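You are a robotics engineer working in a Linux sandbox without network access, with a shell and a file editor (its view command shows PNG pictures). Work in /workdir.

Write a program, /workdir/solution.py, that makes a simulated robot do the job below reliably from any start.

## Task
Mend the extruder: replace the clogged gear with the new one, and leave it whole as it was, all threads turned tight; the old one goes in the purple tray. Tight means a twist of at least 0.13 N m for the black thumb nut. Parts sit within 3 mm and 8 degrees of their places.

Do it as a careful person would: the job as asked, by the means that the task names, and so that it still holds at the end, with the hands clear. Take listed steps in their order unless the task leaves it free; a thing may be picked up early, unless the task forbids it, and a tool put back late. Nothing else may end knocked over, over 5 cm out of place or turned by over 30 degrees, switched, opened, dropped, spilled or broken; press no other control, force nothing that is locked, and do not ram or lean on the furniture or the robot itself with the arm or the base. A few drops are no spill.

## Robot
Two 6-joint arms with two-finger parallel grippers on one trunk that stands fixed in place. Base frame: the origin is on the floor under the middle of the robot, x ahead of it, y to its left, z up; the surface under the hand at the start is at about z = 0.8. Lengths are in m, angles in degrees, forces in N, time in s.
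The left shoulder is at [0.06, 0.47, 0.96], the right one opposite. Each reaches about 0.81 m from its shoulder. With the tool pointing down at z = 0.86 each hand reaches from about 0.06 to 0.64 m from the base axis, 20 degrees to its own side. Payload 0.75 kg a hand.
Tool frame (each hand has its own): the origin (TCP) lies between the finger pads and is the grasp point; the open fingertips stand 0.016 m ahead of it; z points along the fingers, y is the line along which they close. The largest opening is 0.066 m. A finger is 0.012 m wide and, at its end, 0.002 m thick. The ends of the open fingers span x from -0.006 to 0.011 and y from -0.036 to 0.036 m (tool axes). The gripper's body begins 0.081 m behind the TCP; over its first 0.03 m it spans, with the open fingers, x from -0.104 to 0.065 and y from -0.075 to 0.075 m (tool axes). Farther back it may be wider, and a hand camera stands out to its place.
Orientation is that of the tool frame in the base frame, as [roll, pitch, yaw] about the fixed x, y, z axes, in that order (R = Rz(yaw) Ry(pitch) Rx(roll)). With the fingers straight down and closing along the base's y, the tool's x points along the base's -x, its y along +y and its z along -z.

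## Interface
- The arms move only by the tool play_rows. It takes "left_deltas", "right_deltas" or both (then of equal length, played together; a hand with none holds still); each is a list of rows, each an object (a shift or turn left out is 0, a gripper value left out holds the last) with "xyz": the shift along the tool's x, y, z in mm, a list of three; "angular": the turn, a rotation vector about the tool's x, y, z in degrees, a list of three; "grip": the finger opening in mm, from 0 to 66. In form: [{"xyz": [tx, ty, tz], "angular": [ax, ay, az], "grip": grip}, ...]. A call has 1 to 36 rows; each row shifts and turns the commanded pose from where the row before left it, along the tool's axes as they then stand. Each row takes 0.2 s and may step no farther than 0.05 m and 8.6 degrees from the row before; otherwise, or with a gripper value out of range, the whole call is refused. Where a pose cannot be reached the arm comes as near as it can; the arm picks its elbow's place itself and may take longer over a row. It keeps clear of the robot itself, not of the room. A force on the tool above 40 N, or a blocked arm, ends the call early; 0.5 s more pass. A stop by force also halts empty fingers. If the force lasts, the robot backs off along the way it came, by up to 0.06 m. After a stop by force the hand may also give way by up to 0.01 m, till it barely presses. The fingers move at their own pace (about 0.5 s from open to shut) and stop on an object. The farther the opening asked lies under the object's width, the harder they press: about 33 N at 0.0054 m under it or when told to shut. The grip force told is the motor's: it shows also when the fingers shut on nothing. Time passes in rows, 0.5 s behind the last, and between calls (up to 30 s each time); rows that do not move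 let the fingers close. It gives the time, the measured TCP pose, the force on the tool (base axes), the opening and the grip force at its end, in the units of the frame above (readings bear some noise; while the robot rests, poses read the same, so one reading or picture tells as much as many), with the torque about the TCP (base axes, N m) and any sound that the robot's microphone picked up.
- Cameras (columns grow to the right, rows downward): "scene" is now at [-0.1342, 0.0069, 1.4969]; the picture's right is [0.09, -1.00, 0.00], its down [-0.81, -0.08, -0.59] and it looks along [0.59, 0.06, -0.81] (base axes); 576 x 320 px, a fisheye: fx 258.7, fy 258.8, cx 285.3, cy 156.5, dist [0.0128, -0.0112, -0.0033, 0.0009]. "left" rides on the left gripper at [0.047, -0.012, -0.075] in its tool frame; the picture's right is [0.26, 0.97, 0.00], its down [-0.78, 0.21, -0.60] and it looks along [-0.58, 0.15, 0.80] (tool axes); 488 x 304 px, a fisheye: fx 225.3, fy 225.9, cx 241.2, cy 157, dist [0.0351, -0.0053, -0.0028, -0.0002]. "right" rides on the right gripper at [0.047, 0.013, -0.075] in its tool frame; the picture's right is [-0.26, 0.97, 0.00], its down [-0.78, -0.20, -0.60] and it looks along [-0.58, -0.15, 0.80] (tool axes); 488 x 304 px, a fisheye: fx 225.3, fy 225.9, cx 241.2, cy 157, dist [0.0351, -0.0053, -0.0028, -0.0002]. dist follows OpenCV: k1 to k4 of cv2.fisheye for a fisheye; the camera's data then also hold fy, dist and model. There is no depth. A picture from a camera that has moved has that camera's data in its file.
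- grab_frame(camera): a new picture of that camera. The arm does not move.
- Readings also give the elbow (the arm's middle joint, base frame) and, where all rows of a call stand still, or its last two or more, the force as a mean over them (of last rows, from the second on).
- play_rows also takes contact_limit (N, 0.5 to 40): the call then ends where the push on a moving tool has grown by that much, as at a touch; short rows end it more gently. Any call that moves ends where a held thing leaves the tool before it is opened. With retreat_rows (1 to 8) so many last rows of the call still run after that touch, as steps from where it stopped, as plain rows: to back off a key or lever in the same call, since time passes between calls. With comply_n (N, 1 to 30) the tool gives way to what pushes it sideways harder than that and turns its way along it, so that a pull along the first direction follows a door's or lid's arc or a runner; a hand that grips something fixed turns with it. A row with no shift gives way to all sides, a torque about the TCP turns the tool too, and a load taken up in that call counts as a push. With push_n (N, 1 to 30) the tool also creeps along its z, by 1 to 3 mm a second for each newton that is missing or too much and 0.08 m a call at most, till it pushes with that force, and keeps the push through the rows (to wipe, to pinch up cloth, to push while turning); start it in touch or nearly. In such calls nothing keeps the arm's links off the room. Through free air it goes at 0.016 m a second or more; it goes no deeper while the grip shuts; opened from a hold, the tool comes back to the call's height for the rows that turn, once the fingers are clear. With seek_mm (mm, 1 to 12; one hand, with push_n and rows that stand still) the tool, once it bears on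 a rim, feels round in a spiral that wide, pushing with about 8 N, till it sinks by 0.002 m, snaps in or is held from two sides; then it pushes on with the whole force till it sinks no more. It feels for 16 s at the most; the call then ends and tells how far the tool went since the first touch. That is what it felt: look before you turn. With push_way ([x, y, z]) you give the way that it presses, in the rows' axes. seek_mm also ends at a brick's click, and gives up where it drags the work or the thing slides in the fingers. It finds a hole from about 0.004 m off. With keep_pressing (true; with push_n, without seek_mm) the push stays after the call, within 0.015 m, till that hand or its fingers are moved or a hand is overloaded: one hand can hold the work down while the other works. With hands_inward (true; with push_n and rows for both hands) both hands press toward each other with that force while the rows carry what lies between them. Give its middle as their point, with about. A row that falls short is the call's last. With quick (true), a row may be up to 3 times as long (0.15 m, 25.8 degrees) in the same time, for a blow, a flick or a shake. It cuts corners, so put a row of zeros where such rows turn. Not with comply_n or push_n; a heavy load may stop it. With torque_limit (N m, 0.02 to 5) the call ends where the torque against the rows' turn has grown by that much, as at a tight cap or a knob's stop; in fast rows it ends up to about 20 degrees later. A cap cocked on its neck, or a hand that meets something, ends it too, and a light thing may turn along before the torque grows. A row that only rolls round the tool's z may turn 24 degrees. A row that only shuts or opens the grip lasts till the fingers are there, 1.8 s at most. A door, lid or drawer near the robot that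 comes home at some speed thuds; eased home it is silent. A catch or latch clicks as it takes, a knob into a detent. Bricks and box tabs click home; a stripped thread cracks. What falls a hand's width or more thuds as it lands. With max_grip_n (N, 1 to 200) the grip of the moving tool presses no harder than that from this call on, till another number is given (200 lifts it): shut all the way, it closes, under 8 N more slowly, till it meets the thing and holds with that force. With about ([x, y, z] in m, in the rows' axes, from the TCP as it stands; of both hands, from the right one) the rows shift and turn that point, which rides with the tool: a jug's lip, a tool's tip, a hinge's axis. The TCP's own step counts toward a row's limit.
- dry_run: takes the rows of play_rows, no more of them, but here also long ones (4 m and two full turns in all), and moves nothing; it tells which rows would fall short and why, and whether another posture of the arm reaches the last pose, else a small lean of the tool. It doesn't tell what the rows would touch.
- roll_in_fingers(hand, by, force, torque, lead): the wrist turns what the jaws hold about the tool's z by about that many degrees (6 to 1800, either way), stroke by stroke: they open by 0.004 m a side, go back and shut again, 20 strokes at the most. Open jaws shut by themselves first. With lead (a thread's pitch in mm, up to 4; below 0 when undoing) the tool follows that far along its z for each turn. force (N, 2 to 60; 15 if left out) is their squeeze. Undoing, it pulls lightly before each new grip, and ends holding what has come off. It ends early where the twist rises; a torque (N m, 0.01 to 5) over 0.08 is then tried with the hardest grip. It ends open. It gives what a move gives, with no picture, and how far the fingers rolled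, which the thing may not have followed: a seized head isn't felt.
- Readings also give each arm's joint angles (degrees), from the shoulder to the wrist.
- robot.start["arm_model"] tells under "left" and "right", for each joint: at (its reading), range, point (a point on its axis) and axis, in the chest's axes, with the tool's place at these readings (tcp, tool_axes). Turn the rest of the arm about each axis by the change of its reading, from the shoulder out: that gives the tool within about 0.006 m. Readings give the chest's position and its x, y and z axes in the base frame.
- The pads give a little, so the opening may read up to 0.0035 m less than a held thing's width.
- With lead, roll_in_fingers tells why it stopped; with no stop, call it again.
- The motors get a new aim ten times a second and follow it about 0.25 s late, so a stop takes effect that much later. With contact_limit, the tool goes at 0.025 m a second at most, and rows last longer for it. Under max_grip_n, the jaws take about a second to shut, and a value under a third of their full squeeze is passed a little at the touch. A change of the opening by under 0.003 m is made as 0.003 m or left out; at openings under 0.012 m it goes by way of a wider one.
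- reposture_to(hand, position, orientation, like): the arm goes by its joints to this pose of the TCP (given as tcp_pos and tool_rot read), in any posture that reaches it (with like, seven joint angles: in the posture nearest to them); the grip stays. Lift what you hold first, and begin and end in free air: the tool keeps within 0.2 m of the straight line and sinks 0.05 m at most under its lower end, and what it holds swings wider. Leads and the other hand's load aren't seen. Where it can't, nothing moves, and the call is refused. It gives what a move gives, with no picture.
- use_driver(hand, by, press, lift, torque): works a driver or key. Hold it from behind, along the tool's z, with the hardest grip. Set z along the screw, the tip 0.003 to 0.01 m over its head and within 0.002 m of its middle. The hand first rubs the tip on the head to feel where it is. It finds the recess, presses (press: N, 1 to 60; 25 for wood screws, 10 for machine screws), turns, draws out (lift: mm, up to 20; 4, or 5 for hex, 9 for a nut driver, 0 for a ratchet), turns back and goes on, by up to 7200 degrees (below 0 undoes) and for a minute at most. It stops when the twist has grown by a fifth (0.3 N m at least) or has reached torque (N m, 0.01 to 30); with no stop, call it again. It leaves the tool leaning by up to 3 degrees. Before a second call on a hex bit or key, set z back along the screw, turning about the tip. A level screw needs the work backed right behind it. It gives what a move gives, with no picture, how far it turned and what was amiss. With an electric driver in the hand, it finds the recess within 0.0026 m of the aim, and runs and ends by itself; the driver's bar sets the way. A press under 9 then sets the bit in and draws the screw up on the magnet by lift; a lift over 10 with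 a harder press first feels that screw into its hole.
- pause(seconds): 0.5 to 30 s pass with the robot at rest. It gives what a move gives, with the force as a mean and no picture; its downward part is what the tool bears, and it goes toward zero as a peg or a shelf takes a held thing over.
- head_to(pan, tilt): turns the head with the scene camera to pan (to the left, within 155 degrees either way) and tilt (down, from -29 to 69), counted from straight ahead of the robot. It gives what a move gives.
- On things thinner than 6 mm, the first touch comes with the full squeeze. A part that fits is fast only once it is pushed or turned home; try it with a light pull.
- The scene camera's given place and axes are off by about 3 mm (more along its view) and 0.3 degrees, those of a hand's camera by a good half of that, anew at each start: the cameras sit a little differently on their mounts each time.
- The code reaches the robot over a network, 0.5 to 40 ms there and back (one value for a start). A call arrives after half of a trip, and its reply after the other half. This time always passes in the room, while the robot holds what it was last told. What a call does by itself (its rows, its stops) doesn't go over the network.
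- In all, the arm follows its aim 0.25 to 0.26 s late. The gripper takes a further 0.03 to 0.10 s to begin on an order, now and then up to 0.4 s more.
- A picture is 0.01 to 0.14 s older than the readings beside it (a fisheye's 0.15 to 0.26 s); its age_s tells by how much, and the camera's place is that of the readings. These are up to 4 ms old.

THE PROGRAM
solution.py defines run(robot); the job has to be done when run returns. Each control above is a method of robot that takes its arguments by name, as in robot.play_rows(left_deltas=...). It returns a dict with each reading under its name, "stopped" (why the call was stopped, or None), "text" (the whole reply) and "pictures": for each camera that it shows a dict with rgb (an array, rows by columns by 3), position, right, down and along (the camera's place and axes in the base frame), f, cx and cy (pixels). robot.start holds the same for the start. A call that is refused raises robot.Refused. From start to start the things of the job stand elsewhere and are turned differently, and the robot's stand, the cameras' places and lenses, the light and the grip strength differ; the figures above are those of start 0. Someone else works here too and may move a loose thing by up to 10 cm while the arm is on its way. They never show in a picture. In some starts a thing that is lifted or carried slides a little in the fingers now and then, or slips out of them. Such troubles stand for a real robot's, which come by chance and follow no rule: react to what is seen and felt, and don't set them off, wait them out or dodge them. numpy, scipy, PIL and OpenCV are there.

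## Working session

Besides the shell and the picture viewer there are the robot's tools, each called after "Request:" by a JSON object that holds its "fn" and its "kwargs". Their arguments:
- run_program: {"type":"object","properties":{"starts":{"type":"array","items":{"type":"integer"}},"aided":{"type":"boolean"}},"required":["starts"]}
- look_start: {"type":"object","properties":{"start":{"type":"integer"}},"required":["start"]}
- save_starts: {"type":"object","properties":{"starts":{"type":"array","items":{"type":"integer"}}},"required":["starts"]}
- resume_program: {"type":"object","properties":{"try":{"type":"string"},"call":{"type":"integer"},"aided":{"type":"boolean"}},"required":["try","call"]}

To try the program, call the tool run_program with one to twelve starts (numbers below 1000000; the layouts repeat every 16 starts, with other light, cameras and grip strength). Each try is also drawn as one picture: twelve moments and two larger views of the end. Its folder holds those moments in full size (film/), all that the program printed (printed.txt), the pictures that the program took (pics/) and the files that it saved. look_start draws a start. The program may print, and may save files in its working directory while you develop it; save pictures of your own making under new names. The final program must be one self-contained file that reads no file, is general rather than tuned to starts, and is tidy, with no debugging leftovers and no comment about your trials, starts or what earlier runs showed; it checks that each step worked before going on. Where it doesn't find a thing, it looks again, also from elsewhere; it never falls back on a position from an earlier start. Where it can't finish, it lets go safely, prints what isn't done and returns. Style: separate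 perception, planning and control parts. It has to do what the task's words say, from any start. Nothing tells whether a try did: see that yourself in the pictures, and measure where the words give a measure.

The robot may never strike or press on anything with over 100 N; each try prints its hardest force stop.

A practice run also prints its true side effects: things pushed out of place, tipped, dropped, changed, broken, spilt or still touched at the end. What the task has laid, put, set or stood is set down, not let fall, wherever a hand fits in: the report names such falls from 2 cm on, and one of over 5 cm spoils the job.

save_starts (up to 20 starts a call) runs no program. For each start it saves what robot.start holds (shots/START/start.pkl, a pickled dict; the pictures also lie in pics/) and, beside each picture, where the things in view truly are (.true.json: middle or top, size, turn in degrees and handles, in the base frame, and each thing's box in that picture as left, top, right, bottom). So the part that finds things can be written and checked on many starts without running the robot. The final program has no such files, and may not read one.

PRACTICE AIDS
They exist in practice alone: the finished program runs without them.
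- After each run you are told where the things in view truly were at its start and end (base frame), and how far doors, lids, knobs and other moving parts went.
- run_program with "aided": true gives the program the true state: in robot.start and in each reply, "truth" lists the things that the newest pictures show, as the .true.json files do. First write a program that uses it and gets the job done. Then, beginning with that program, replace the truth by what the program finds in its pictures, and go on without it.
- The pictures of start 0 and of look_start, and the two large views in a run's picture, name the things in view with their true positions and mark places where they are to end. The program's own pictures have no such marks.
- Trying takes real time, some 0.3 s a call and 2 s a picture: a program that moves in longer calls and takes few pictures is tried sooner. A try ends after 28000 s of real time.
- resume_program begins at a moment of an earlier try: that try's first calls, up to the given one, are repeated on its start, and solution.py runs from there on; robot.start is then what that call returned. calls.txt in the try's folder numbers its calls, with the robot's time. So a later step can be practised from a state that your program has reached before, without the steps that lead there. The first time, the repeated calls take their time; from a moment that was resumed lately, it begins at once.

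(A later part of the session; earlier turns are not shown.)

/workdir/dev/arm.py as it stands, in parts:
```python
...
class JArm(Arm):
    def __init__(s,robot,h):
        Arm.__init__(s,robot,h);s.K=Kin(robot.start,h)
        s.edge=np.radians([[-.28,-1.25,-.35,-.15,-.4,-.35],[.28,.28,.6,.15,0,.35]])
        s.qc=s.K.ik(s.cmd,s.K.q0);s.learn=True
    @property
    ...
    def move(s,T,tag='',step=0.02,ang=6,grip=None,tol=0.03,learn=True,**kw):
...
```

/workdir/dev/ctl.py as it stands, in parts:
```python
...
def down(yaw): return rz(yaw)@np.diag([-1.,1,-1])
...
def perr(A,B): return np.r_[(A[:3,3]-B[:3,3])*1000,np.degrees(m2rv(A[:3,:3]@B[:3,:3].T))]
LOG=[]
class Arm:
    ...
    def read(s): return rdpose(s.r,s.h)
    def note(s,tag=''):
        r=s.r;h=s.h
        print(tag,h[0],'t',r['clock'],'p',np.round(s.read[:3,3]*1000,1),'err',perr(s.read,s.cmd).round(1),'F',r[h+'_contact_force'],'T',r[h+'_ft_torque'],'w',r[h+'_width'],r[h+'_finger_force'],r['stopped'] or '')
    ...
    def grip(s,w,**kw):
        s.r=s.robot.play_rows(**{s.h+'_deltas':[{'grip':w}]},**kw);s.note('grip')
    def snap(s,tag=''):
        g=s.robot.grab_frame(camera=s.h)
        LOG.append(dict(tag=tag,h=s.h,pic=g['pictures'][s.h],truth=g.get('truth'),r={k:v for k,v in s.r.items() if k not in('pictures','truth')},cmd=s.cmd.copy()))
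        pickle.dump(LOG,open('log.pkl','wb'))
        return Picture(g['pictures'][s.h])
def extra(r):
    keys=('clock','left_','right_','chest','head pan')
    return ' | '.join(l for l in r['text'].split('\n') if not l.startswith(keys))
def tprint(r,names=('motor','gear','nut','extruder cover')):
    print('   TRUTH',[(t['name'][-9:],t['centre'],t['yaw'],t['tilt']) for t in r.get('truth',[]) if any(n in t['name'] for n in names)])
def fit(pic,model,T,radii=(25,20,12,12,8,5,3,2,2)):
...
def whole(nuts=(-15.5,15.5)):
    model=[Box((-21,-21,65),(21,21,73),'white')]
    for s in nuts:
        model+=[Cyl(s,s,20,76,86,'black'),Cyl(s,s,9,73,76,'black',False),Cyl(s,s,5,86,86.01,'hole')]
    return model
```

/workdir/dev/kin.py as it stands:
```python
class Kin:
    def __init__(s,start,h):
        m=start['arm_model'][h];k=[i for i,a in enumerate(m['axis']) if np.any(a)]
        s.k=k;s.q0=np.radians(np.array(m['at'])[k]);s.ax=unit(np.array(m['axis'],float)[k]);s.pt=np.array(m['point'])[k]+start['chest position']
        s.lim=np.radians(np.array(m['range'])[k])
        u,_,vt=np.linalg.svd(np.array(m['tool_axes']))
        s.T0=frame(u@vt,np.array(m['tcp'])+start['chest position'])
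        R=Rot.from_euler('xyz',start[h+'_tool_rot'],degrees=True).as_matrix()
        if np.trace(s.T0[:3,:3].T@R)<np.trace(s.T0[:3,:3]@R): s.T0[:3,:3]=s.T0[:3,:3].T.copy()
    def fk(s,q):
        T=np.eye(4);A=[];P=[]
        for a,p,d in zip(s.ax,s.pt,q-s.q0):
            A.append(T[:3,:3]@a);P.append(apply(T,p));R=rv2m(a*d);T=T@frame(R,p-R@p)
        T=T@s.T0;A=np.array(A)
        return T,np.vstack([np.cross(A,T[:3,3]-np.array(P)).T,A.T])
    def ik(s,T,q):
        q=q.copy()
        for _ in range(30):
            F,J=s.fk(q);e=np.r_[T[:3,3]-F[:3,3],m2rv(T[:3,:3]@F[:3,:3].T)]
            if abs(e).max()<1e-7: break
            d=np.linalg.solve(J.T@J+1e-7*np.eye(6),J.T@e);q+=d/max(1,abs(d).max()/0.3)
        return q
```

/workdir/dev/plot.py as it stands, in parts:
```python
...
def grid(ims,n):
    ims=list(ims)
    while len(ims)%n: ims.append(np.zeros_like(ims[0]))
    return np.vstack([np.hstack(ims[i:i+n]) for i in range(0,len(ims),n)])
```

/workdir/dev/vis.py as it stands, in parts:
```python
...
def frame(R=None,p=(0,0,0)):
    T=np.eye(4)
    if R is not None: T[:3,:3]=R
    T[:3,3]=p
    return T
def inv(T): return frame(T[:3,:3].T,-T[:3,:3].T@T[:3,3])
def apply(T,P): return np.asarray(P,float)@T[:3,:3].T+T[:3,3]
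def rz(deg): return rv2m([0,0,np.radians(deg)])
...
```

View /workdir/dev/a.png

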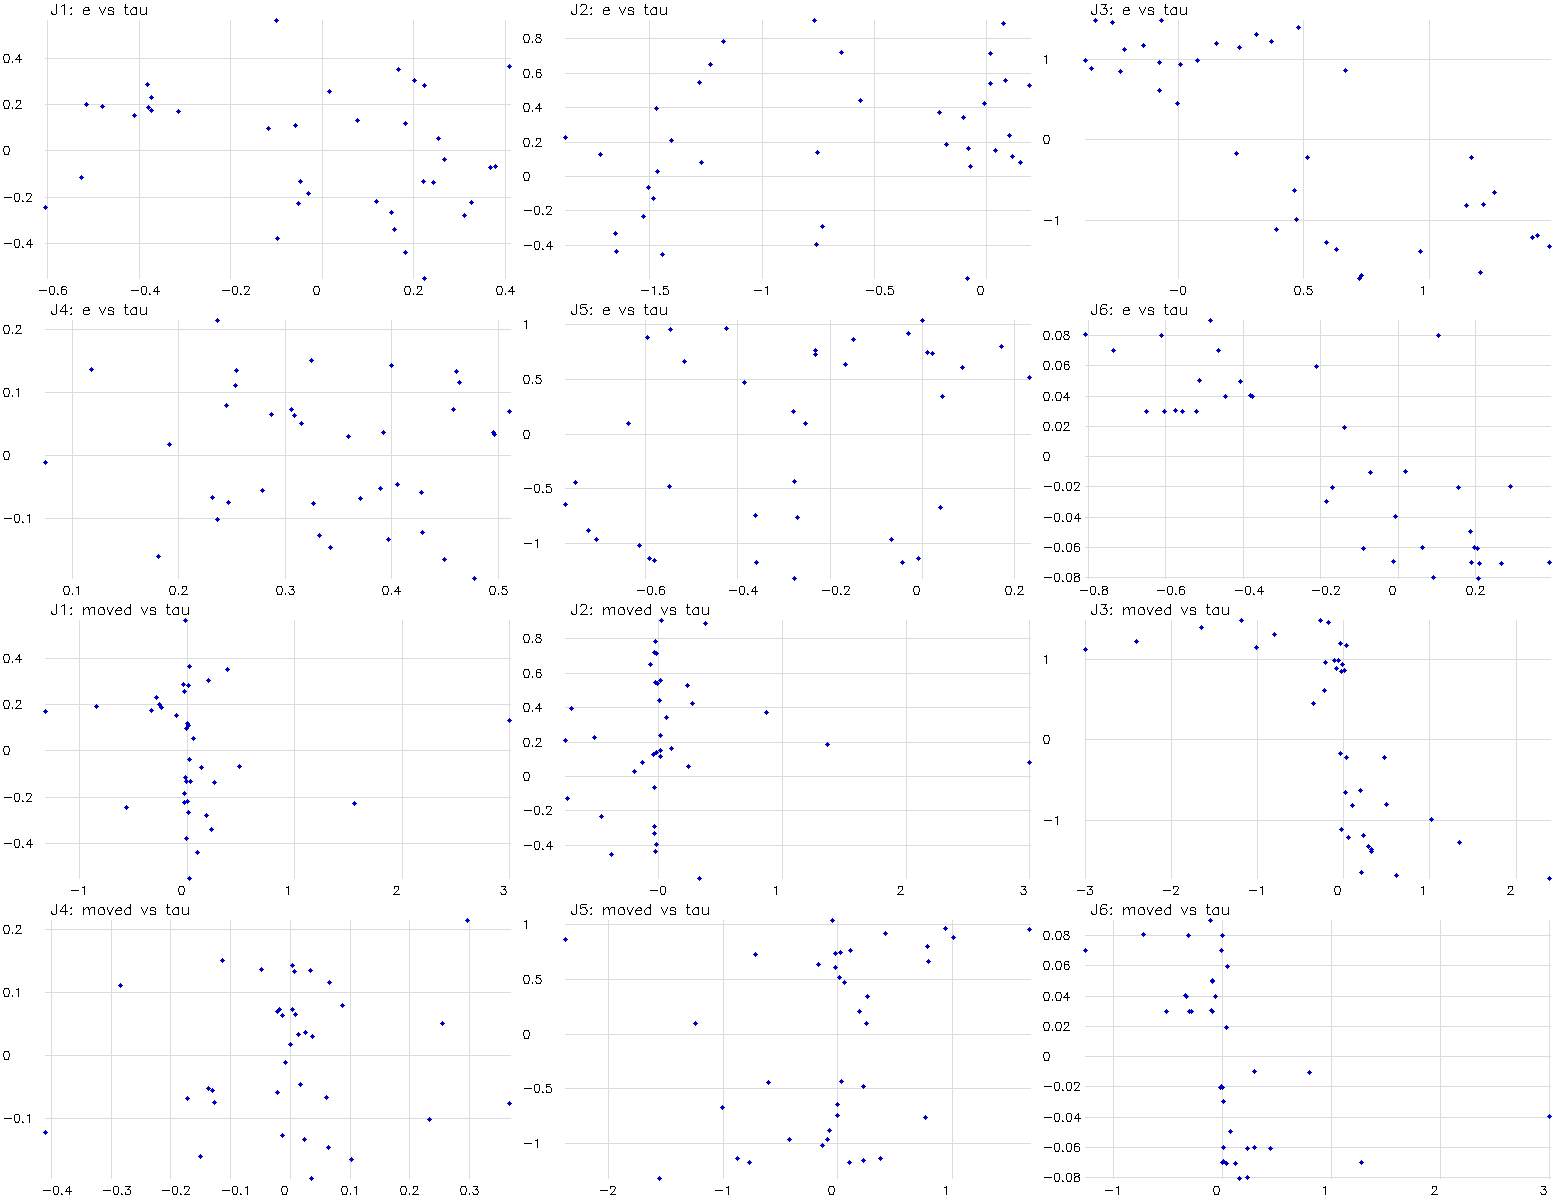

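```bash
cd /workdir; cat >> dev/arm.py <<'E'
def _absorb(s,r,tag=''):
    s.r=r
    print('   >>',tag,extra(r))
    if 'commanded pose is now the measured' in r['text'] or tag: 
        s.cmd=s.read;s.qc=s.q
    s.note(tag)
JArm.absorb=_absorb
def _settle(s,T,tol=0.6,n=5,tag='settle',**kw):
    for i in range(n):
        s.move(T,None,**kw);e=perr(s.read,T)
        if np.hypot(e[0],e[1])<tol and abs(e[2])<1.5*tol: break
    print(tag,i+1,e.round(1))
JArm.settle=_settle
def wait(s,n=2): s.r=s.robot.play_rows(**{s.h+'_deltas':[{}]*n})
def truth_of(r,name): return [t for t in r['truth'] if name in t['name']]
E
cat > dev/e4.py <<'E'
def run(robot):
    r=robot.start
    T={t['name']:t for t in r['truth']}
    c=np.array(T['extruder cover']['centre']); W=frame(rz(T['extruder cover']['yaw']),(c[0],c[1],0.8))
    L=JArm(robot,'left');R=JArm(robot,'right')
    R.move(frame(down(0),(0.33,-0.3,1.05)))
    L.move(frame(down(0),(c[0],c[1],1.0)))
    L.move(frame(down(0),(c[0],c[1],0.93)))
    E=np.eye(4)
    def look(tag,model=whole(),radii=(25,20,12,12,8,5,3,2,2)):
        nonlocal E
        pic=L.snap(tag)
        Tc,e=fit(pic,model,inv(E@pic.pose)@W,radii)
        E=W@inv(Tc)@inv(pic.pose)
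        print('      true-read',perr(E@L.read,L.read).round(1),round(e,2),'tcp in motor',(inv(W)@E@L.read)[:3,3]*1000)
        tprint(LOG[-1])
    look('a')
    n=apply(W,[0.0155,0.0155,0.0])
    L.settle(inv(E)@frame(down(0),n+[0,0,0.112]),grip=40);look('b',radii=(8,5,3,2,2))
    L.settle(inv(E)@frame(down(0),n+[0,0,0.112]));look('b',radii=(5,3,2,2))
    L.settle(inv(E)@frame(down(0),n+[0,0,0.0925]));look('c',radii=(5,3,2,2))
    L.grip(0,max_grip_n=15);L.snap('gripped');tprint(LOG[-1])
    for k in range(4):
        L.absorb(robot.roll_in_fingers(hand='left',by=-360,force=20,lead=-0.8),'roll');wait(L);L.snap('rolled');tprint(LOG[-1])
E
cat dev/vis.py dev/ctl.py dev/kin.py dev/arm.py dev/e4.py > solution.py
```

```text
(no output)
```

Request:
{"fn": "run_program", "kwargs": {"starts": [0], "aided": true}}

```text
start 0: the program ran to its end; ended at 218 s after 32 calls; force stops 0; side effects: none; picture: runs/006_start0/film.png
truly, at the start (base frame, m): extruder motor middle [0.426, 0.13, 0.839], turned -174.0 degrees; new gear middle [0.485, 0.076, 0.81], turned 22.0 degrees; extruder cover middle [0.427, 0.122, 0.869], turned -174.0 degrees; black thumb nut middle [0.441, 0.139, 0.88], turned -174.0 degrees; black thumb nut middle [0.413, 0.105, 0.88], turned -174.0 degrees; worn tray top [0.463, -0.047, 0.804], turned -92.0 degrees; purple tray middle [0.463, -0.047, 0.811], turned -92.0 degrees; sanding block middle [0.64, 0.0, 0.815], turned -75.0 degrees; grey printed cover middle [0.625, 0.16, 0.815], turned -90.0 degrees
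truly, at the end (base frame, m): extruder motor middle [0.408, 0.133, 0.839], turned -139.0 degrees; new gear middle [0.485, 0.076, 0.81], turned 22.0 degrees; extruder cover middle [0.413, 0.127, 0.869], turned -139.0 degrees; black thumb nut middle [0.415, 0.149, 0.88], turned -139.0 degrees; black thumb nut middle [0.412, 0.105, 0.882], turned -173.0 degrees; clogged gear middle [0.413, 0.127, 0.854], turned -140.0 degrees; worn tray top [0.463, -0.047, 0.804], turned -92.0 degrees; purple tray middle [0.463, -0.047, 0.811], turned -92.0 degrees; grey printed cover middle [0.625, 0.16, 0.815], turned -90.0 degrees; sanding block middle [0.64, 0.0, 0.815], turned -75.0 degrees; hex key middle [0.72, 0.14, 0.802], turned -85.0 degrees; orange printed mount middle [0.79, 0.13, 0.81], turned -90.0 degrees; brass insert of the blue mount middle [0.81, 0.22, 0.824], slid to 0.0 (shut 0.0, open 0.01); blue printed mount middle [0.81, 0.22, 0.81], turned -90.0 degrees; steel parts dish middle [0.82, 0.02, 0.821], turned -90.0 degrees; kitchen scale middle [0.75, -0.18, 0.809], turned -90.0 degrees
truly, parts that move: brass insert of the orange mount slides from 0 (shut) to 10 (open) mm: 0 at the start, 0 to 0 on the way, 0 at the end; brass insert of the blue mount slides from 0 (shut) to 10 (open) mm: 0 at the start, 0 to 0 on the way, 0 at the end; kitchen scale tare button slides from 0 (shut) to 2 (open) mm: -0 at the start, -0 to -0 on the way, -0 at the end
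'der cover', [0.427, 0.122, 0.869], -174.0, 0), ('thumb nut', [0.441, 0.139, 0.88], -174.0, 0), ('thumb nut', [0.413, 0.105, 0.88], -174.0, 0)]
settle 5 [ 0.9  0.2 -0.3  0.1  0.  -0. ]
      true-read [-2.7 -5.9 -1.4 -0.7 -1.7  1.4] 0.48 tcp in motor [15.67 14.72 92.78]
   TRUTH [('der motor', [0.426, 0.13, 0.839], -174.0, 0), ('new gear', [0.485, 0.076, 0.81], 22.0, 0), ('der cover', [0.427, 0.122, 0.869], -174.0, 0), ('thumb nut', [0.441, 0.139, 0.88], -174.0, 0), ('thumb nut', [0.413, 0.105, 0.88], -174.0, 0)]
grip l t 22.9 p [416.4 111.1 895.9] err [-0.8 -1.  -8.9  0.8  1.1 -0.2] F [1.1, -1.3, 0.3] T [0.0, -0.01, 0.02] w 0.019 12.4 
   TRUTH [('der motor', [0.425, 0.13, 0.839], -173.0, 0), ('der cover', [0.426, 0.122, 0.869], -173.0, 0), ('thumb nut', [0.44, 0.139, 0.88], -173.0, 0), ('thumb nut', [0.413, 0.104, 0.88], -173.0, 0)]
   >> roll fingers rolled: -360.0 | strokes: 5
roll l t 106.7 p [414.4 111.8 892.1] err [0. 0. 0. 0. 0. 0.] F [-1.0, 1.6, -0.5] T [-0.04, -0.01, -0.02] w 0.0656 0.0 
   TRUTH [('der motor', [0.423, 0.132, 0.839], -171.0, 0), ('new gear', [0.485, 0.076, 0.81], 22.0, 0), ('der cover', [0.424, 0.123, 0.869], -171.0, 0), ('thumb nut', [0.437, 0.141, 0.88], -171.0, 0), ('thumb nut', [0.411, 0.105, 0.88], -171.0, 0)]
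   >> roll fingers rolled: -360.0 | strokes: 4
roll l t 142.9 p [415.  113.5 891.1] err [0. 0. 0. 0. 0. 0.] F [-0.2, -0.6, -0.3] T [0.09, 0.05, -0.01] w 0.0298 0.2 
   TRUTH [('der motor', [0.415, 0.136, 0.839], -155.0, 0), ('new gear', [0.485, 0.076, 0.81], 22.0, 0), ('der cover', [0.418, 0.128, 0.869], -155.0, 0), ('thumb nut', [0.426, 0.149, 0.88], -155.0, 0), ('thumb nut', [0.411, 0.108, 0.88], -170.0, 0)]
   >> roll fingers rolled: -360.0 | strokes: 4
roll l t 178.2 p [414.7 107.9 892.7] err [0. 0. 0. 0. 0. 0.] F [1.1, -1.8, 0.5] T [0.05, 0.02, 0.0] w 0.0303 0.1 
   TRUTH [('der motor', [0.413, 0.136, 0.839], -148.0, 0), ('new gear', [0.485, 0.076, 0.81], 22.0, 0), ('der cover', [0.418, 0.128, 0.869], -148.0, 0), ('thumb nut', [0.423, 0.149, 0.88], -148.0, 0), ('thumb nut', [0.413, 0.107, 0.881], -170.0, 0)]
   >> roll fingers rolled: -360.0 | strokes: 3
roll l t 216.7 p [415.8 111.8 895.7] err [0. 0. 0. 0. 0. 0.] F [0.1, -0.1, 0.7] T [0.06, 0.01, -0.01] w 0.0488 0.1 
   TRUTH [('der motor', [0.408, 0.133, 0.839], -139.0, 0), ('new gear', [0.485, 0.076, 0.81], 22.0, 0), ('der cover', [0.413, 0.127, 0.869], -139.0, 0), ('thumb nut', [0.415, 0.149, 0.88], -139.0, 0), ('thumb nut', [0.412, 0.105, 0.882], -173.0, 0)]
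```

```bash
cd /workdir; cat > dev/show.py <<'E'
import sys,pickle,cv2,numpy as np
sys.path.insert(0,'dev')
from plot import grid
L=pickle.load(open(sys.argv[1]+'/log.pkl','rb'))
idx=eval('np.arange(len(L))[%s]'%sys.argv[2]) if len(sys.argv)>2 else range(len(L))
x0,y0,x1,y1,sc,n=eval(sys.argv[3]) if len(sys.argv)>3 else (140,20,340,200,1.9,4)
ims=[]
for i in idx:
    im=(255*(L[i]['pic']['rgb'][y0:y1,x0:x1,::-1]/255.)**0.7).astype(np.uint8)
    im=cv2.resize(im,None,fx=sc,fy=sc,interpolation=cv2.INTER_CUBIC)
    cv2.putText(im,'%d %s'%(i,L[i]['tag']),(3,14),0,.5,(0,255,255));ims.append(im)
cv2.imwrite('dev/a.png',grid(ims,n))
E
python3 dev/show.py runs/006_start0; head -c 2500 runs/006_start0/printed.txt
```

```text
 r miss [-2.7 -1.8  3.2  0.8 -0.4  0.1] dq [-23.25 -41.74  54.39  -0.02 -14.03 -22.74] qerr [-0.32 -1.19  0.65  0.48 -0.29 -0.45] e [ 0.04 -0.06 -0.05 -0.33  0.29  0.1 ] 
 l miss [ 1.9  0.3 -0.4  0.1  0.1 -0. ] dq [ -5.87  29.24 -22.27  -0.06  -8.23  -5.68] qerr [-0.16  0.47 -0.71 -0.02  0.42 -0.14] e [-0.12 -0.19  0.36 -0.13 -0.42 -0.21] 
 l miss [ 0.  -1.   2.3 -0.5 -0.3 -0. ] dq [  0.16   0.63  12.29   0.02 -13.08   0.13] qerr [ 0.03 -0.36  0.16  0.15 -0.35  0.05] e [ 0.25  0.31  0.44 -0.15 -0.05  0.3 ] 
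      true-read [-2.4 -6.3 -0.6 -1.6 -2.2  1.8] 0.38 tcp in motor [  3.17   7.05 131.66]
   TRUTH [('der motor', [0.426, 0.13, 0.839], -174.0, 0), ('new gear', [0.485, 0.076, 0.81], 22.0, 0), ('der cover', [0.427, 0.122, 0.869], -174.0, 0), ('thumb nut', [0.441, 0.139, 0.88], -174.0, 0), ('thumb nut', [0.413, 0.105, 0.88], -174.0, 0)]
settle 5 [-0.4 -0.2 -0.3  0.   0.  -0.2]
      true-read [-2.1 -6.5 -1.7 -1.3 -1.9  1.4] 0.48 tcp in motor [ 16.51  14.85 110.83]
   TRUTH [('der motor', [0.426, 0.13, 0.839], -174.0, 0), ('new gear', [0.485, 0.076, 0.81], 22.0, 0), ('der cover', [0.427, 0.122, 0.869], -174.0, 0), ('thumb nut', [0.441, 0.139, 0.88], -174.0, 0), ('thumb nut', [0.413, 0.105, 0.88], -174.0, 0)]
settle 1 [ 0.  -0.5 -0.8 -0.1 -0.1 -0.1]
      true-read [-2.2 -5.9 -2.  -1.5 -2.1  1.6] 0.5 tcp in motor [ 15.63  15.5  110.84]
   TRUTH [('der motor', [0.426, 0.13, 0.839], -174.0, 0), ('new gear', [0.485, 0.076, 0.81], 22.0, 0), ('der cover', [0.427, 0.122, 0.869], -174.0, 0), ('thumb nut', [0.441, 0.139, 0.88], -174.0, 0), ('thumb nut', [0.413, 0.105, 0.88], -174.0, 0)]
settle 5 [ 0.9  0.2 -0.3  0.1  0.  -0. ]
      true-read [-2.7 -5.9 -1.4 -0.7 -1.7  1.4] 0.48 tcp in motor [15.67 14.72 92.78]
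   TRUTH [('der motor', [0.426, 0.13, 0.839], -174.0, 0), ('new gear', [0.485, 0.076, 0.81], 22.0, 0), ('der cover', [0.427, 0.122, 0.869], -174.0, 0), ('thumb nut', [0.441, 0.139, 0.88], -174.0, 0), ('thumb nut', [0.413, 0.105, 0.88], -174.0, 0)]
grip l t 22.9 p [416.4 111.1 895.9] err [-0.8 -1.  -8.9  0.8  1.1 -0.2] F [1.1, -1.3, 0.3] T [0.0, -0.01, 0.02] w 0.019 12.4 
   TRUTH [('der motor', [0.425, 0.13, 0.839], -173.0, 0), ('der cover', [0.426, 0.122, 0.869], -173.0, 0), ('thumb nut', [0.44, 0.139, 0.88], -173.0, 0), ('thumb nut', [0.413, 0.104, 0.88], -173.0, 0)]
   >> roll fingers rolled: -360.0 | strokes: 5
roll l t 106.7 p [414.4 111.8 892.1] err [0. 0. 0. 0. 0. 0.] F [-1.0, 1.6, -0.5] T [-0.04, -0.01, -0.02] w 0.0656 0.0 
   TRUTH [('der motor', [0
```

View /workdir/dev/a.png

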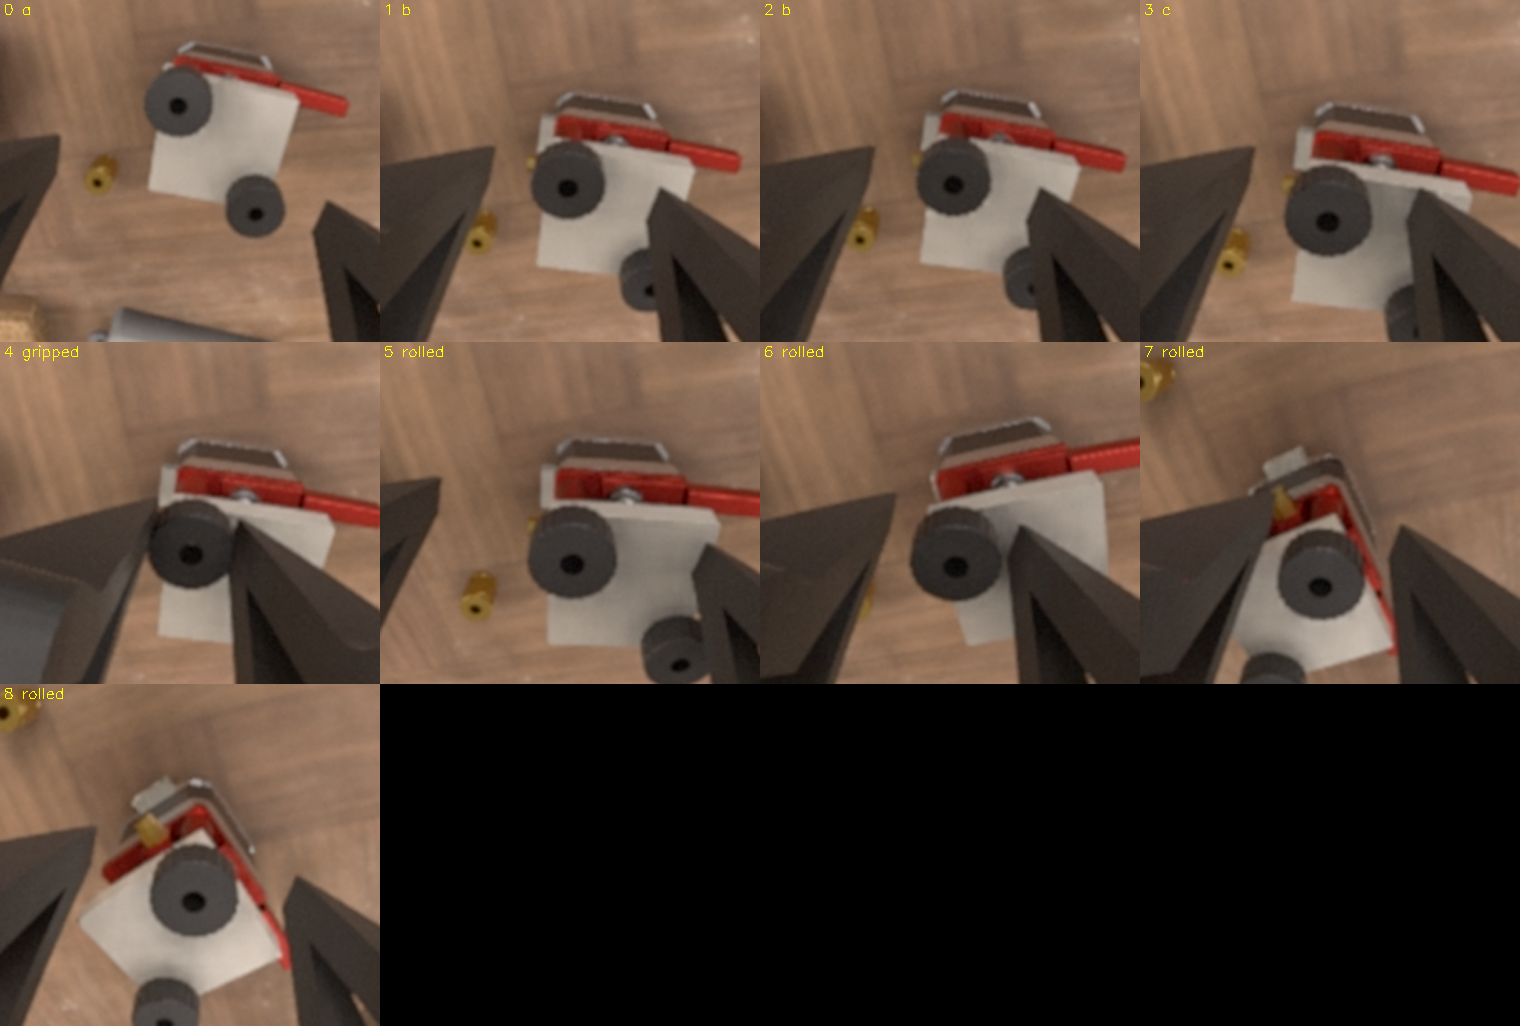

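```bash
cd /workdir; cat runs/006_start0/calls.txt | tail -16
cat > dev/e5.py <<'E'
class Resumed:
    def __init__(s,robot,n):
        import pickle
        s.robot=robot
def brief(r):
    return ' '.join('%s%s y%d t%d'%(t['name'][-5:],(np.array(t['centre'])*1000).round().astype(int)-[0,0,800],t['yaw'],t['tilt']) for t in r.get('truth',[]) if any(n in t['name'] for n in ('gear','nut','extruder')))
def run(robot):
    print(robot.start.keys())
    L=JArm(robot,'left')
    def rows(rs,tag='',**kw):
        L.r=r=robot.play_rows(left_deltas=rs,**kw)
        print(tag,r['clock'],np.round(L.read[:3,3]*1000,1),'J6',r['left_joint angles'][6],'F',r['left_contact_force'],'Tz',r['left_ft_torque'][2],r['left_width'],r['left_finger_force'],extra(r),'\n      ',brief(r))
    rows([{'grip':0}],'grip',max_grip_n=200)
    for k in range(5): rows([{'angular':[0,0,4]},{},{}],'tighten')
    for k in range(10): rows([{'angular':[0,0,-4]},{},{}],'undo')
    for k in range(3): rows([{'angular':[0,0,-20]},{},{}],'undo')
E
cat dev/vis.py dev/ctl.py dev/kin.py dev/arm.py dev/e5.py > solution.py
```

```text
17 21.0 s play_rows
18 21.0 s grab_frame
19 22.9 s play_rows
20 23.0 s grab_frame
21 106.7 s roll_in_fingers
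22 107.6 s play_rows
23 107.6 s grab_frame
24 142.9 s roll_in_fingers
25 143.9 s play_rows
26 143.9 s grab_frame
27 178.2 s roll_in_fingers
28 179.1 s play_rows
29 179.1 s grab_frame
30 216.7 s roll_in_fingers
31 217.6 s play_rows
32 217.6 s grab_frame
```

```bash
cd /workdir; python3 - <<'E'
import pickle
d=pickle.load(open('shots/0/start.pkl','rb'))
open('dev/am.py','w').write('AM0=%r\n'%{k:d[k] for k in ('arm_model','chest position','left_tool_rot','right_tool_rot')})
E
sed -i 's/s.K=Kin(robot.start,h)/s.K=Kin(robot.start if "arm_model" in robot.start else AM0,h)/; s/s.qc=s.K.ik(s.cmd,s.K.q0);/s.qc=s.q;/' dev/arm.py
cat dev/vis.py dev/ctl.py dev/am.py dev/kin.py dev/arm.py dev/e5.py > solution.py
```

```text
(no output)
```

Request:
{"fn": "resume_program", "kwargs": {"try": "006_start0", "call": 19, "aided": true}}

```text
start 0: the program ran to its end; ended at 44 s after 19 calls; force stops 0; side effects: extruder nut is still touched; picture: runs/007_start0/film.png
truly, at the start (base frame, m): extruder motor middle [0.426, 0.13, 0.839], turned -174.0 degrees; new gear middle [0.485, 0.076, 0.81], turned 22.0 degrees; extruder cover middle [0.427, 0.122, 0.869], turned -174.0 degrees; black thumb nut middle [0.441, 0.139, 0.88], turned -174.0 degrees; black thumb nut middle [0.413, 0.105, 0.88], turned -174.0 degrees; worn tray top [0.463, -0.047, 0.804], turned -92.0 degrees; purple tray middle [0.463, -0.047, 0.811], turned -92.0 degrees; sanding block middle [0.64, 0.0, 0.815], turned -75.0 degrees; grey printed cover middle [0.625, 0.16, 0.815], turned -90.0 degrees
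truly, at the end (base frame, m): extruder motor middle [0.39, 0.121, 0.839], turned -92.0 degrees; new gear middle [0.485, 0.076, 0.81], turned 22.0 degrees; extruder cover middle [0.399, 0.121, 0.869], turned -92.0 degrees; black thumb nut middle [0.384, 0.138, 0.88], turned -92.0 degrees; black thumb nut middle [0.414, 0.105, 0.88], turned -93.0 degrees; clogged gear middle [0.399, 0.121, 0.854], turned -93.0 degrees; worn tray top [0.463, -0.047, 0.804], turned -92.0 degrees; purple tray middle [0.463, -0.047, 0.811], turned -92.0 degrees; grey printed cover middle [0.625, 0.16, 0.815], turned -90.0 degrees; sanding block middle [0.64, 0.0, 0.815], turned -75.0 degrees; green misprint middle [0.68, 0.245, 0.817], turned -90.0 degrees; hex key middle [0.72, 0.14, 0.802], turned -85.0 degrees; purple misprint middle [0.66, 0.3, 0.818], turned -90.0 degrees; orange printed mount middle [0.79, 0.13, 0.81], turned -90.0 degrees; kitchen scale tare button middle [0.664, -0.235, 0.819], slid to -0.0 (shut 0.0, open 0.002); blue printed mount middle [0.81, 0.22, 0.81], turned -90.0 degrees
truly, parts that move: kitchen scale tare button slides from 0 (shut) to 2 (open) mm: -0 at the start, -0 to -0 on the way, -0 at the end
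allow a turn about the tool's z of: [210.0, -130.0] 
       motor[425 132  39] y-172 t0  gear[485  76  10] y22 t0 cover[427 124  69] y-172 t0 b nut[440 141  80] y-172 t0 b nut[413 106  80] y-173 t0
undo 36.5 [417.6 112.  896. ] J6 46.7 F [4.6, -1.9, -0.2] Tz -0.07 0.0187 32.8 left joints allow a turn about the tool's z of: [220.0, -120.0] 
       motor[424 132  39] y-168 t0  gear[485  76  10] y22 t0 cover[426 123  69] y-168 t0 b nut[438 142  80] y-168 t0 b nut[414 105  80] y-169 t0
undo 37.6 [417.6 112.2 896. ] J6 50.8 F [2.1, -1.6, 0.6] Tz -0.04 0.0187 33.4 left joints allow a turn about the tool's z of: [220.0, -120.0] 
       motor[422 133  39] y-164 t0  gear[485  76  10] y22 t0 cover[425 124  69] y-164 t0 b nut[436 144  80] y-164 t0 b nut[414 105  80] y-165 t0
undo 38.7 [417.2 112.6 896. ] J6 54.8 F [4.5, -3.4, 0.2] Tz -0.07 0.0187 32.7 left joints allow a turn about the tool's z of: [230.0, -120.0] 
       motor[420 134  39] y-160 t0  gear[485  76  10] y22 t0 cover[423 126  69] y-160 t0 b nut[432 145  80] y-160 t0 b nut[414 106  80] y-161 t0
undo 39.8 [417.9 112.1 895.9] J6 58.8 F [4.3, -4.8, 0.4] Tz -0.07 0.0187 33.1 left joints allow a turn about the tool's z of: [230.0, -110.0] 
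       motor[419 133  39] y-156 t1  gear[485  76  10] y22 t0 cover[422 125  69] y-156 t1 b nut[430 146  80] y-156 t1 b nut[414 105  80] y-157 t1
undo 40.9 [416.4 112.8 896.1] J6 62.8 F [2.1, -1.3, 0.4] Tz -0.05 0.0187 33.3 left joints allow a turn about the tool's z of: [230.0, -110.0] 
       motor[415 134  39] y-152 t0  gear[485  76  10] y22 t0 cover[419 127  69] y-152 t0 b nut[426 148  80] y-152 t0 b nut[413 106  80] y-153 t0
undo 42.0 [416.9 112.4 896.1] J6 82.4 F [3.2, -2.9, 0.3] Tz -0.09 0.0185 32.6 left joints allow a turn about the tool's z of: [250.0, -90.0] 
       motor[406 133  39] y-133 t1  gear[485  76  10] y22 t0 cover[412 127  69] y-133 t1 b nut[412 149  80] y-133 t1 b nut[413 105  80] y-133 t1
undo 43.1 [416.9 112.6 896.2] J6 103.0 F [0.1, -0.2, -0.4] Tz -0.01 0.0185 33.1 left joints allow a turn about the tool's z of: [270.0, -70.0] 
       motor[397 129  39] y-112 t1  gear[485  76  10] y22 t0 cover[405 126  69] y-112 t1 b nut[396 146  80] y-112 t1 b nut[413 106  80] y-113 t1
undo 44.3 [417.  112.2 896.2] J6 122.8 F [3.1, -2.7, -0.6] Tz -0.08 0.0185 32.8 left joints allow a turn about the tool's z of: [290.0, -50.0] 
       motor[390 121  39] y-92 t1  gear[485  76  10] y22 t0 cover[399 121  69] y-92 t1 b nut[384 138  80] y-92 t1 b nut[414 105  80] y-93 t1
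```

```bash
cd /workdir; ls runs; head -c 2500 runs/007*/printed.txt
```

```text
002_start1
003_start0
004_start0
005_start1
005_start5
006_start0
007_start0
dict_keys(['stopped', 'text', 'clock', 'left_tcp_pos', 'left_tool_rot', 'left_contact_force', 'left_mean force', 'left_ft_torque', 'left_width', 'left_finger_force', 'left_joint angles', 'left_elbow', 'right_tcp_pos', 'right_tool_rot', 'right_contact_force', 'right_mean force', 'right_ft_torque', 'right_width', 'right_finger_force', 'right_joint angles', 'right_elbow', "left joints allow a turn about the tool's z of", 'chest position', 'chest axes', 'head pan, tilt', 'truth', 'pictures', 'arm_model'])
grip 24.2 [416.4 111.3 895.8] J6 42.8 F [0.7, -0.3, 0.3] Tz 0.0 0.0187 33.0 left joints allow a turn about the tool's z of: [210.0, -130.0] 
       motor[425 130  39] y-173 t0  gear[485  76  10] y22 t0 cover[426 122  69] y-173 t0 b nut[440 139  80] y-173 t0 b nut[413 104  80] y-173 t0
tighten 25.3 [416.3 111.3 895.9] J6 39.1 F [0.3, -0.6, -1.2] Tz 0.03 0.0187 32.8 left joints allow a turn about the tool's z of: [210.0, -130.0] 
       motor[427 129  39] y-177 t0  gear[485  76  10] y22 t0 cover[427 121  69] y-177 t0 b nut[442 137  80] y-177 t0 b nut[413 104  80] y-177 t0
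tighten 26.4 [416.2 111.2 895.9] J6 35.4 F [3.0, -2.7, 0.5] Tz 0.01 0.0187 32.8 left joints allow a turn about the tool's z of: [210.0, -140.0] 
       motor[428 128  39] y179 t0  gear[485  76  10] y22 t0 cover[428 120  69] y179 t0 b nut[444 135  80] y179 t0 b nut[413 104  80] y179 t0
tighten 27.5 [416.4 111.2 895.8] J6 31.4 F [2.3, -3.2, -0.4] Tz 0.05 0.0187 33.3 left joints allow a turn about the tool's z of: [200.0, -140.0] 
       motor[430 127  39] y176 t0  gear[485  76  10] y22 t0 cover[429 119  69] y176 t0 b nut[446 133  80] y176 t0 b nut[413 104  80] y175 t0
tighten 28.6 [416.3 111.3 895.8] J6 27.3 F [2.6, -1.9, -0.1] Tz 0.02 0.0187 32.8 left joints allow a turn about the tool's z of: [200.0, -140.0] 
       motor[431 126  39] y172 t0  gear[485  76  10] y22 t0 cover[430 118  69] y172 t0 b nut[448 131  80] y172 t0 b nut[413 104  80] y171 t0
tighten 29.8 [417.  111.1 895.9] J6 23.3 F [2.8, -2.4, 0.6] Tz 0.05 0.0187 33.0 left joints allow a turn about the tool's z of: [190.0, -150.0] 
       motor[434 125  39] y168 t0  gear[485  76  10] y22 t0 cover[432 116  69] y168 t0 b nut[450 129  80] y168 t0 b nut[414 104  80] y167 t0
undo 30.9 [416.5 111.6 895.9] J6 26.7 F [1.4, -1.8, 0.2] Tz -0.01 0.0187 32.6 left joints allow a turn about the tool's z of: [200.0, -140.0] 
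       motor[432 127  39] y172 t0  gear[485  76  10] y22 t0 cover[431 118  69] y172 t0 b nut[448 131  80] y172 t0 b nut[413 105
```

View /workdir/runs/006_start0/film.png

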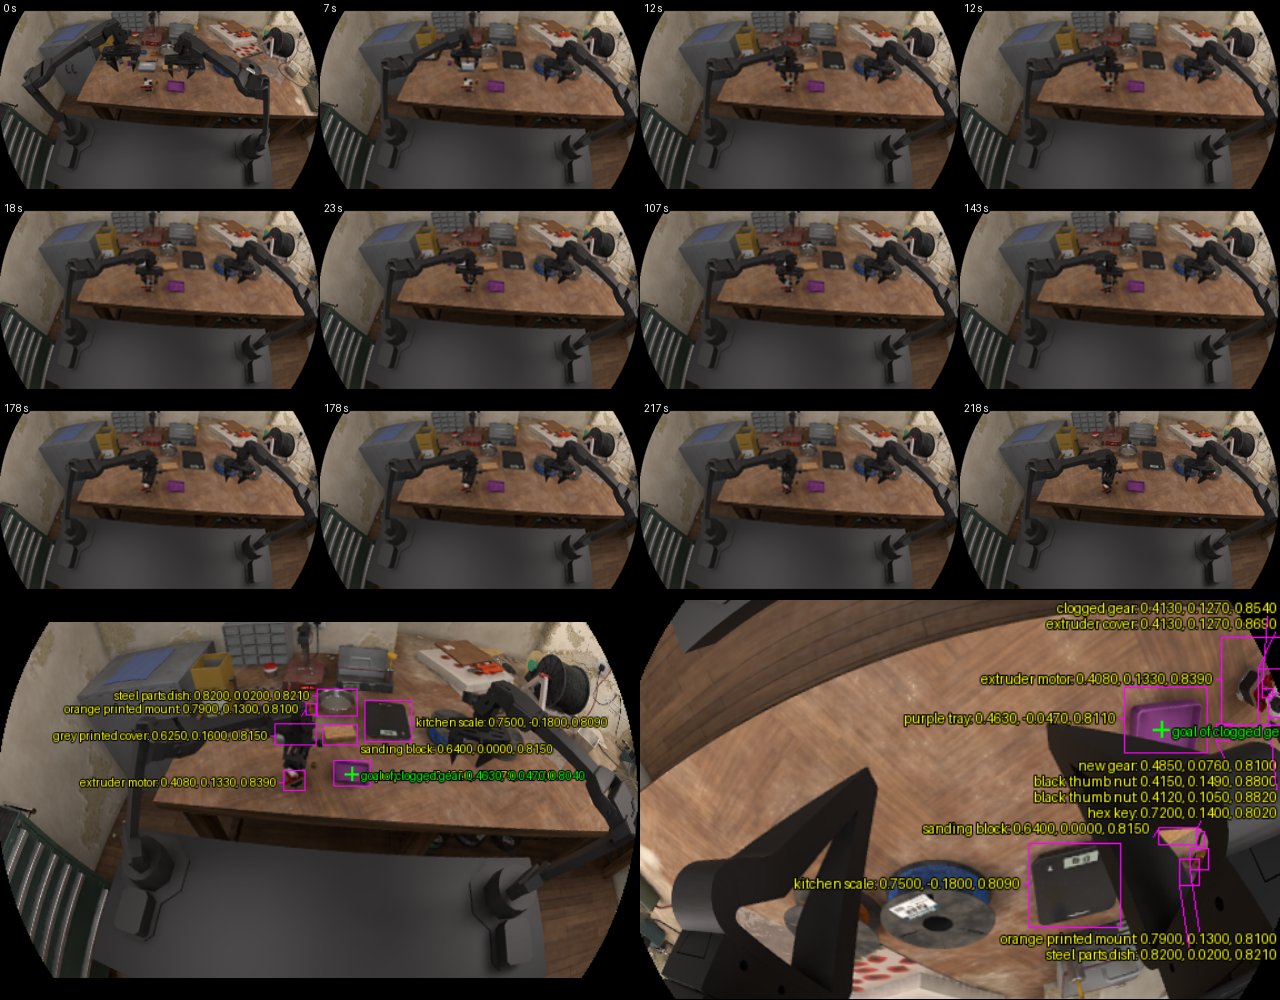

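```bash
cd /workdir; cat >> dev/arm.py <<'E'
def brief(r):
    return ' '.join('%s%s y%d t%d'%(t['name'][:1]+t['name'][-4:],(np.array(t['centre'])*1000).round().astype(int)-[0,0,800],t['yaw'],t['tilt']) for t in r.get('truth',[]) if any(n in t['name'] for n in ('gear','nut','extruder'))).replace('  ',' ')
def extra(r):
    keys=('clock','left_','right_','chest','head pan','left joints','right joints')
    return ' | '.join(l for l in r['text'].split('\n') if not l.startswith(keys))
def _rows(s,rs,tag='',**kw):
    h=s.h
    s.r=r=s.robot.play_rows(**{h+'_deltas':rs},**kw)
    print(tag,r['clock'],np.round(s.read[:3,3]*1000,1),'J6',r[h+'_joint angles'][6],'F',r[h+'_contact_force'],'Tz',r[h+'_ft_torque'][2],r[h+'_width'],r[h+'_finger_force'],extra(r),'\n      ',brief(r))
JArm.rows=_rows
E
cat > dev/e5.py <<'E'
def run(robot):
    L=JArm(robot,'left');rows=L.rows
    rows([{'grip':0}],'grip',max_grip_n=200)
    for p in (8,16,24):
        rows([{}]*5,f'push{p}',push_n=p)
        for k in range(2): rows([{'angular':[0,0,4]}]*2+[{}],'tighten',push_n=p)
        for k in range(3): rows([{'angular':[0,0,-4]}]*2+[{}],'undo',push_n=p)
    L.snap('end')
E
cat dev/vis.py dev/ctl.py dev/am.py dev/kin.py dev/arm.py dev/e5.py > solution.py
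```

```text
(no output)
```

Request:
{"fn": "resume_program", "kwargs": {"try": "006_start0", "call": 19, "aided": true}}

```text
start 0: the program ran to its end; ended at 45 s after 20 calls; force stops 0; side effects: extruder nut is still touched; picture: runs/008_start0/film.png
truly, at the start (base frame, m): extruder motor middle [0.426, 0.13, 0.839], turned -174.0 degrees; new gear middle [0.485, 0.076, 0.81], turned 22.0 degrees; extruder cover middle [0.427, 0.122, 0.869], turned -174.0 degrees; black thumb nut middle [0.441, 0.139, 0.88], turned -174.0 degrees; black thumb nut middle [0.413, 0.105, 0.88], turned -174.0 degrees; worn tray top [0.463, -0.047, 0.804], turned -92.0 degrees; purple tray middle [0.463, -0.047, 0.811], turned -92.0 degrees; sanding block middle [0.64, 0.0, 0.815], turned -75.0 degrees; grey printed cover middle [0.625, 0.16, 0.815], turned -90.0 degrees
truly, at the end (base frame, m): extruder motor middle [0.43, 0.126, 0.839], turned -164.0 degrees; new gear middle [0.485, 0.076, 0.81], turned 22.0 degrees; extruder cover middle [0.433, 0.118, 0.869], turned -164.0 degrees; black thumb nut middle [0.443, 0.137, 0.88], turned -164.0 degrees; black thumb nut middle [0.422, 0.099, 0.88], turned -144.0 degrees; worn tray top [0.463, -0.047, 0.804], turned -92.0 degrees; purple tray middle [0.463, -0.047, 0.811], turned -92.0 degrees; grey printed cover middle [0.625, 0.16, 0.815], turned -90.0 degrees; sanding block middle [0.64, 0.0, 0.815], turned -75.0 degrees; hex key middle [0.72, 0.14, 0.802], turned -85.0 degrees; green misprint middle [0.68, 0.245, 0.817], turned -90.0 degrees; purple misprint middle [0.66, 0.3, 0.818], turned -90.0 degrees; orange printed mount middle [0.79, 0.13, 0.81], turned -90.0 degrees; steel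 parts dish middle [0.82, 0.02, 0.821], turned -90.0 degrees; blue printed mount middle [0.81, 0.22, 0.81], turned -90.0 degrees; kitchen scale tare button middle [0.664, -0.235, 0.819], slid to -0.0 (shut 0.0, open 0.002)
truly, parts that move: brass insert of the orange mount slides from 0 (shut) to 10 (open) mm: 0 at the start, 0 to 0 on the way, 0 at the end; kitchen scale tare button slides from 0 (shut) to 2 (open) mm: -0 at the start, -0 to -0 on the way, -0 at the end; brass insert of the blue mount slides from 0 (shut) to 10 (open) mm: 0 at the start, 0 to 0 on the way, 0 at the end
0 cgear[433 121 54] y-169 t0
tighten 35.0 [423.8 110.  894.7] J6 35.6 F [-1.6, 3.2, 17.4] Tz 0.12 0.0187 32.8  
       eotor[432 129 39] y-171 t0 ngear[485 76 10] y22 t0 eover[433 121 69] y-171 t0 b nut[446 139 80] y-171 t0 b nut[421 103 80] y-177 t0 cgear[433 121 54] y-171 t0
undo 36.1 [423.9 109.8 894.7] J6 42.6 F [-3.6, 3.9, 16.3] Tz -0.08 0.0187 33.4  
       eotor[432 129 39] y-170 t0 ngear[485 76 10] y22 t0 eover[433 121 69] y-170 t0 b nut[446 139 80] y-170 t0 b nut[421 103 80] y-170 t0 cgear[433 121 54] y-170 t0
undo 37.3 [424.1 109.6 894.6] J6 50.6 F [-3.0, 2.8, 16.9] Tz -0.08 0.0187 33.4  
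       eotor[432 129 39] y-170 t0 ngear[485 76 10] y22 t0 eover[433 120 69] y-170 t0 b nut[446 138 80] y-170 t0 b nut[421 102 80] y-162 t0 cgear[433 121 54] y-170 t0
undo 38.4 [424.  109.6 894.6] J6 58.6 F [-0.4, 1.9, 15.2] Tz -0.08 0.0189 33.1  
       eotor[432 129 39] y-170 t0 ngear[485 76 10] y22 t0 eover[433 120 69] y-170 t0 b nut[446 138 80] y-170 t0 b nut[421 102 80] y-154 t0 cgear[433 121 54] y-170 t0
push24 39.9 [424.4 108.7 894.5] J6 58.6 F [-2.1, 2.8, 24.7] Tz -0.06 0.0189 33.0  
       eotor[432 129 39] y-169 t1 ngear[485 76 10] y22 t0 eover[434 120 69] y-169 t1 b nut[446 138 80] y-169 t1 b nut[421 101 80] y-154 t1 cgear[433 120 54] y-169 t1
tighten 41.0 [424.7 107.6 893.9] J6 51.2 F [-1.4, 2.8, 25.6] Tz 0.03 0.019 33.1  
       eotor[432 128 40] y-169 t1 ngear[485 76 10] y22 t0 eover[434 119 70] y-169 t1 b nut[446 136 80] y-169 t1 b nut[421 100 80] y-161 t1 cgear[434 119 54] y-169 t1
tighten 42.1 [424.7 107.5 893.8] J6 43.7 F [-5.1, 4.7, 22.4] Tz 0.07 0.019 32.7  
       eotor[432 128 40] y-169 t1 ngear[485 76 10] y22 t0 eover[434 119 70] y-169 t1 b nut[446 136 80] y-169 t1 b nut[421 100 80] y-168 t1 cgear[434 119 54] y-169 t1
undo 43.2 [425.3 106.1 893.2] J6 50.5 F [-3.5, 3.6, 24.2] Tz -0.07 0.0189 33.2  
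       eotor[430 127 39] y-164 t0 ngear[485 76 10] y22 t0 eover[433 118 69] y-164 t0 b nut[444 137 80] y-164 t0 b nut[422 99 80] y-161 t0 cgear[433 118 54] y-165 t0
undo 44.4 [425.3 106.  893.1] J6 58.7 F [-2.5, 3.2, 23.7] Tz -0.06 0.0189 33.0  
       eotor[430 126 39] y-164 t0 ngear[485 76 10] y22 t0 eover[433 118 69] y-164 t0 b nut[443 137 80] y-164 t0 b nut[422 99 80] y-152 t0 cgear[433 118 54] y-164 t0
undo 45.5 [425.4 105.8 892.9] J6 66.6 F [-2.1, 2.3, 26.7] Tz -0.1 0.019 32.9  
       eotor[430 126 39] y-164 t0 ngear[485 76 10] y22 t0 eover[433 118 69] y-164 t0 b nut[443 137 80] y-164 t0 b nut[422 99 80] y-144 t0 cgear[433 118 54] y-164 t0
```

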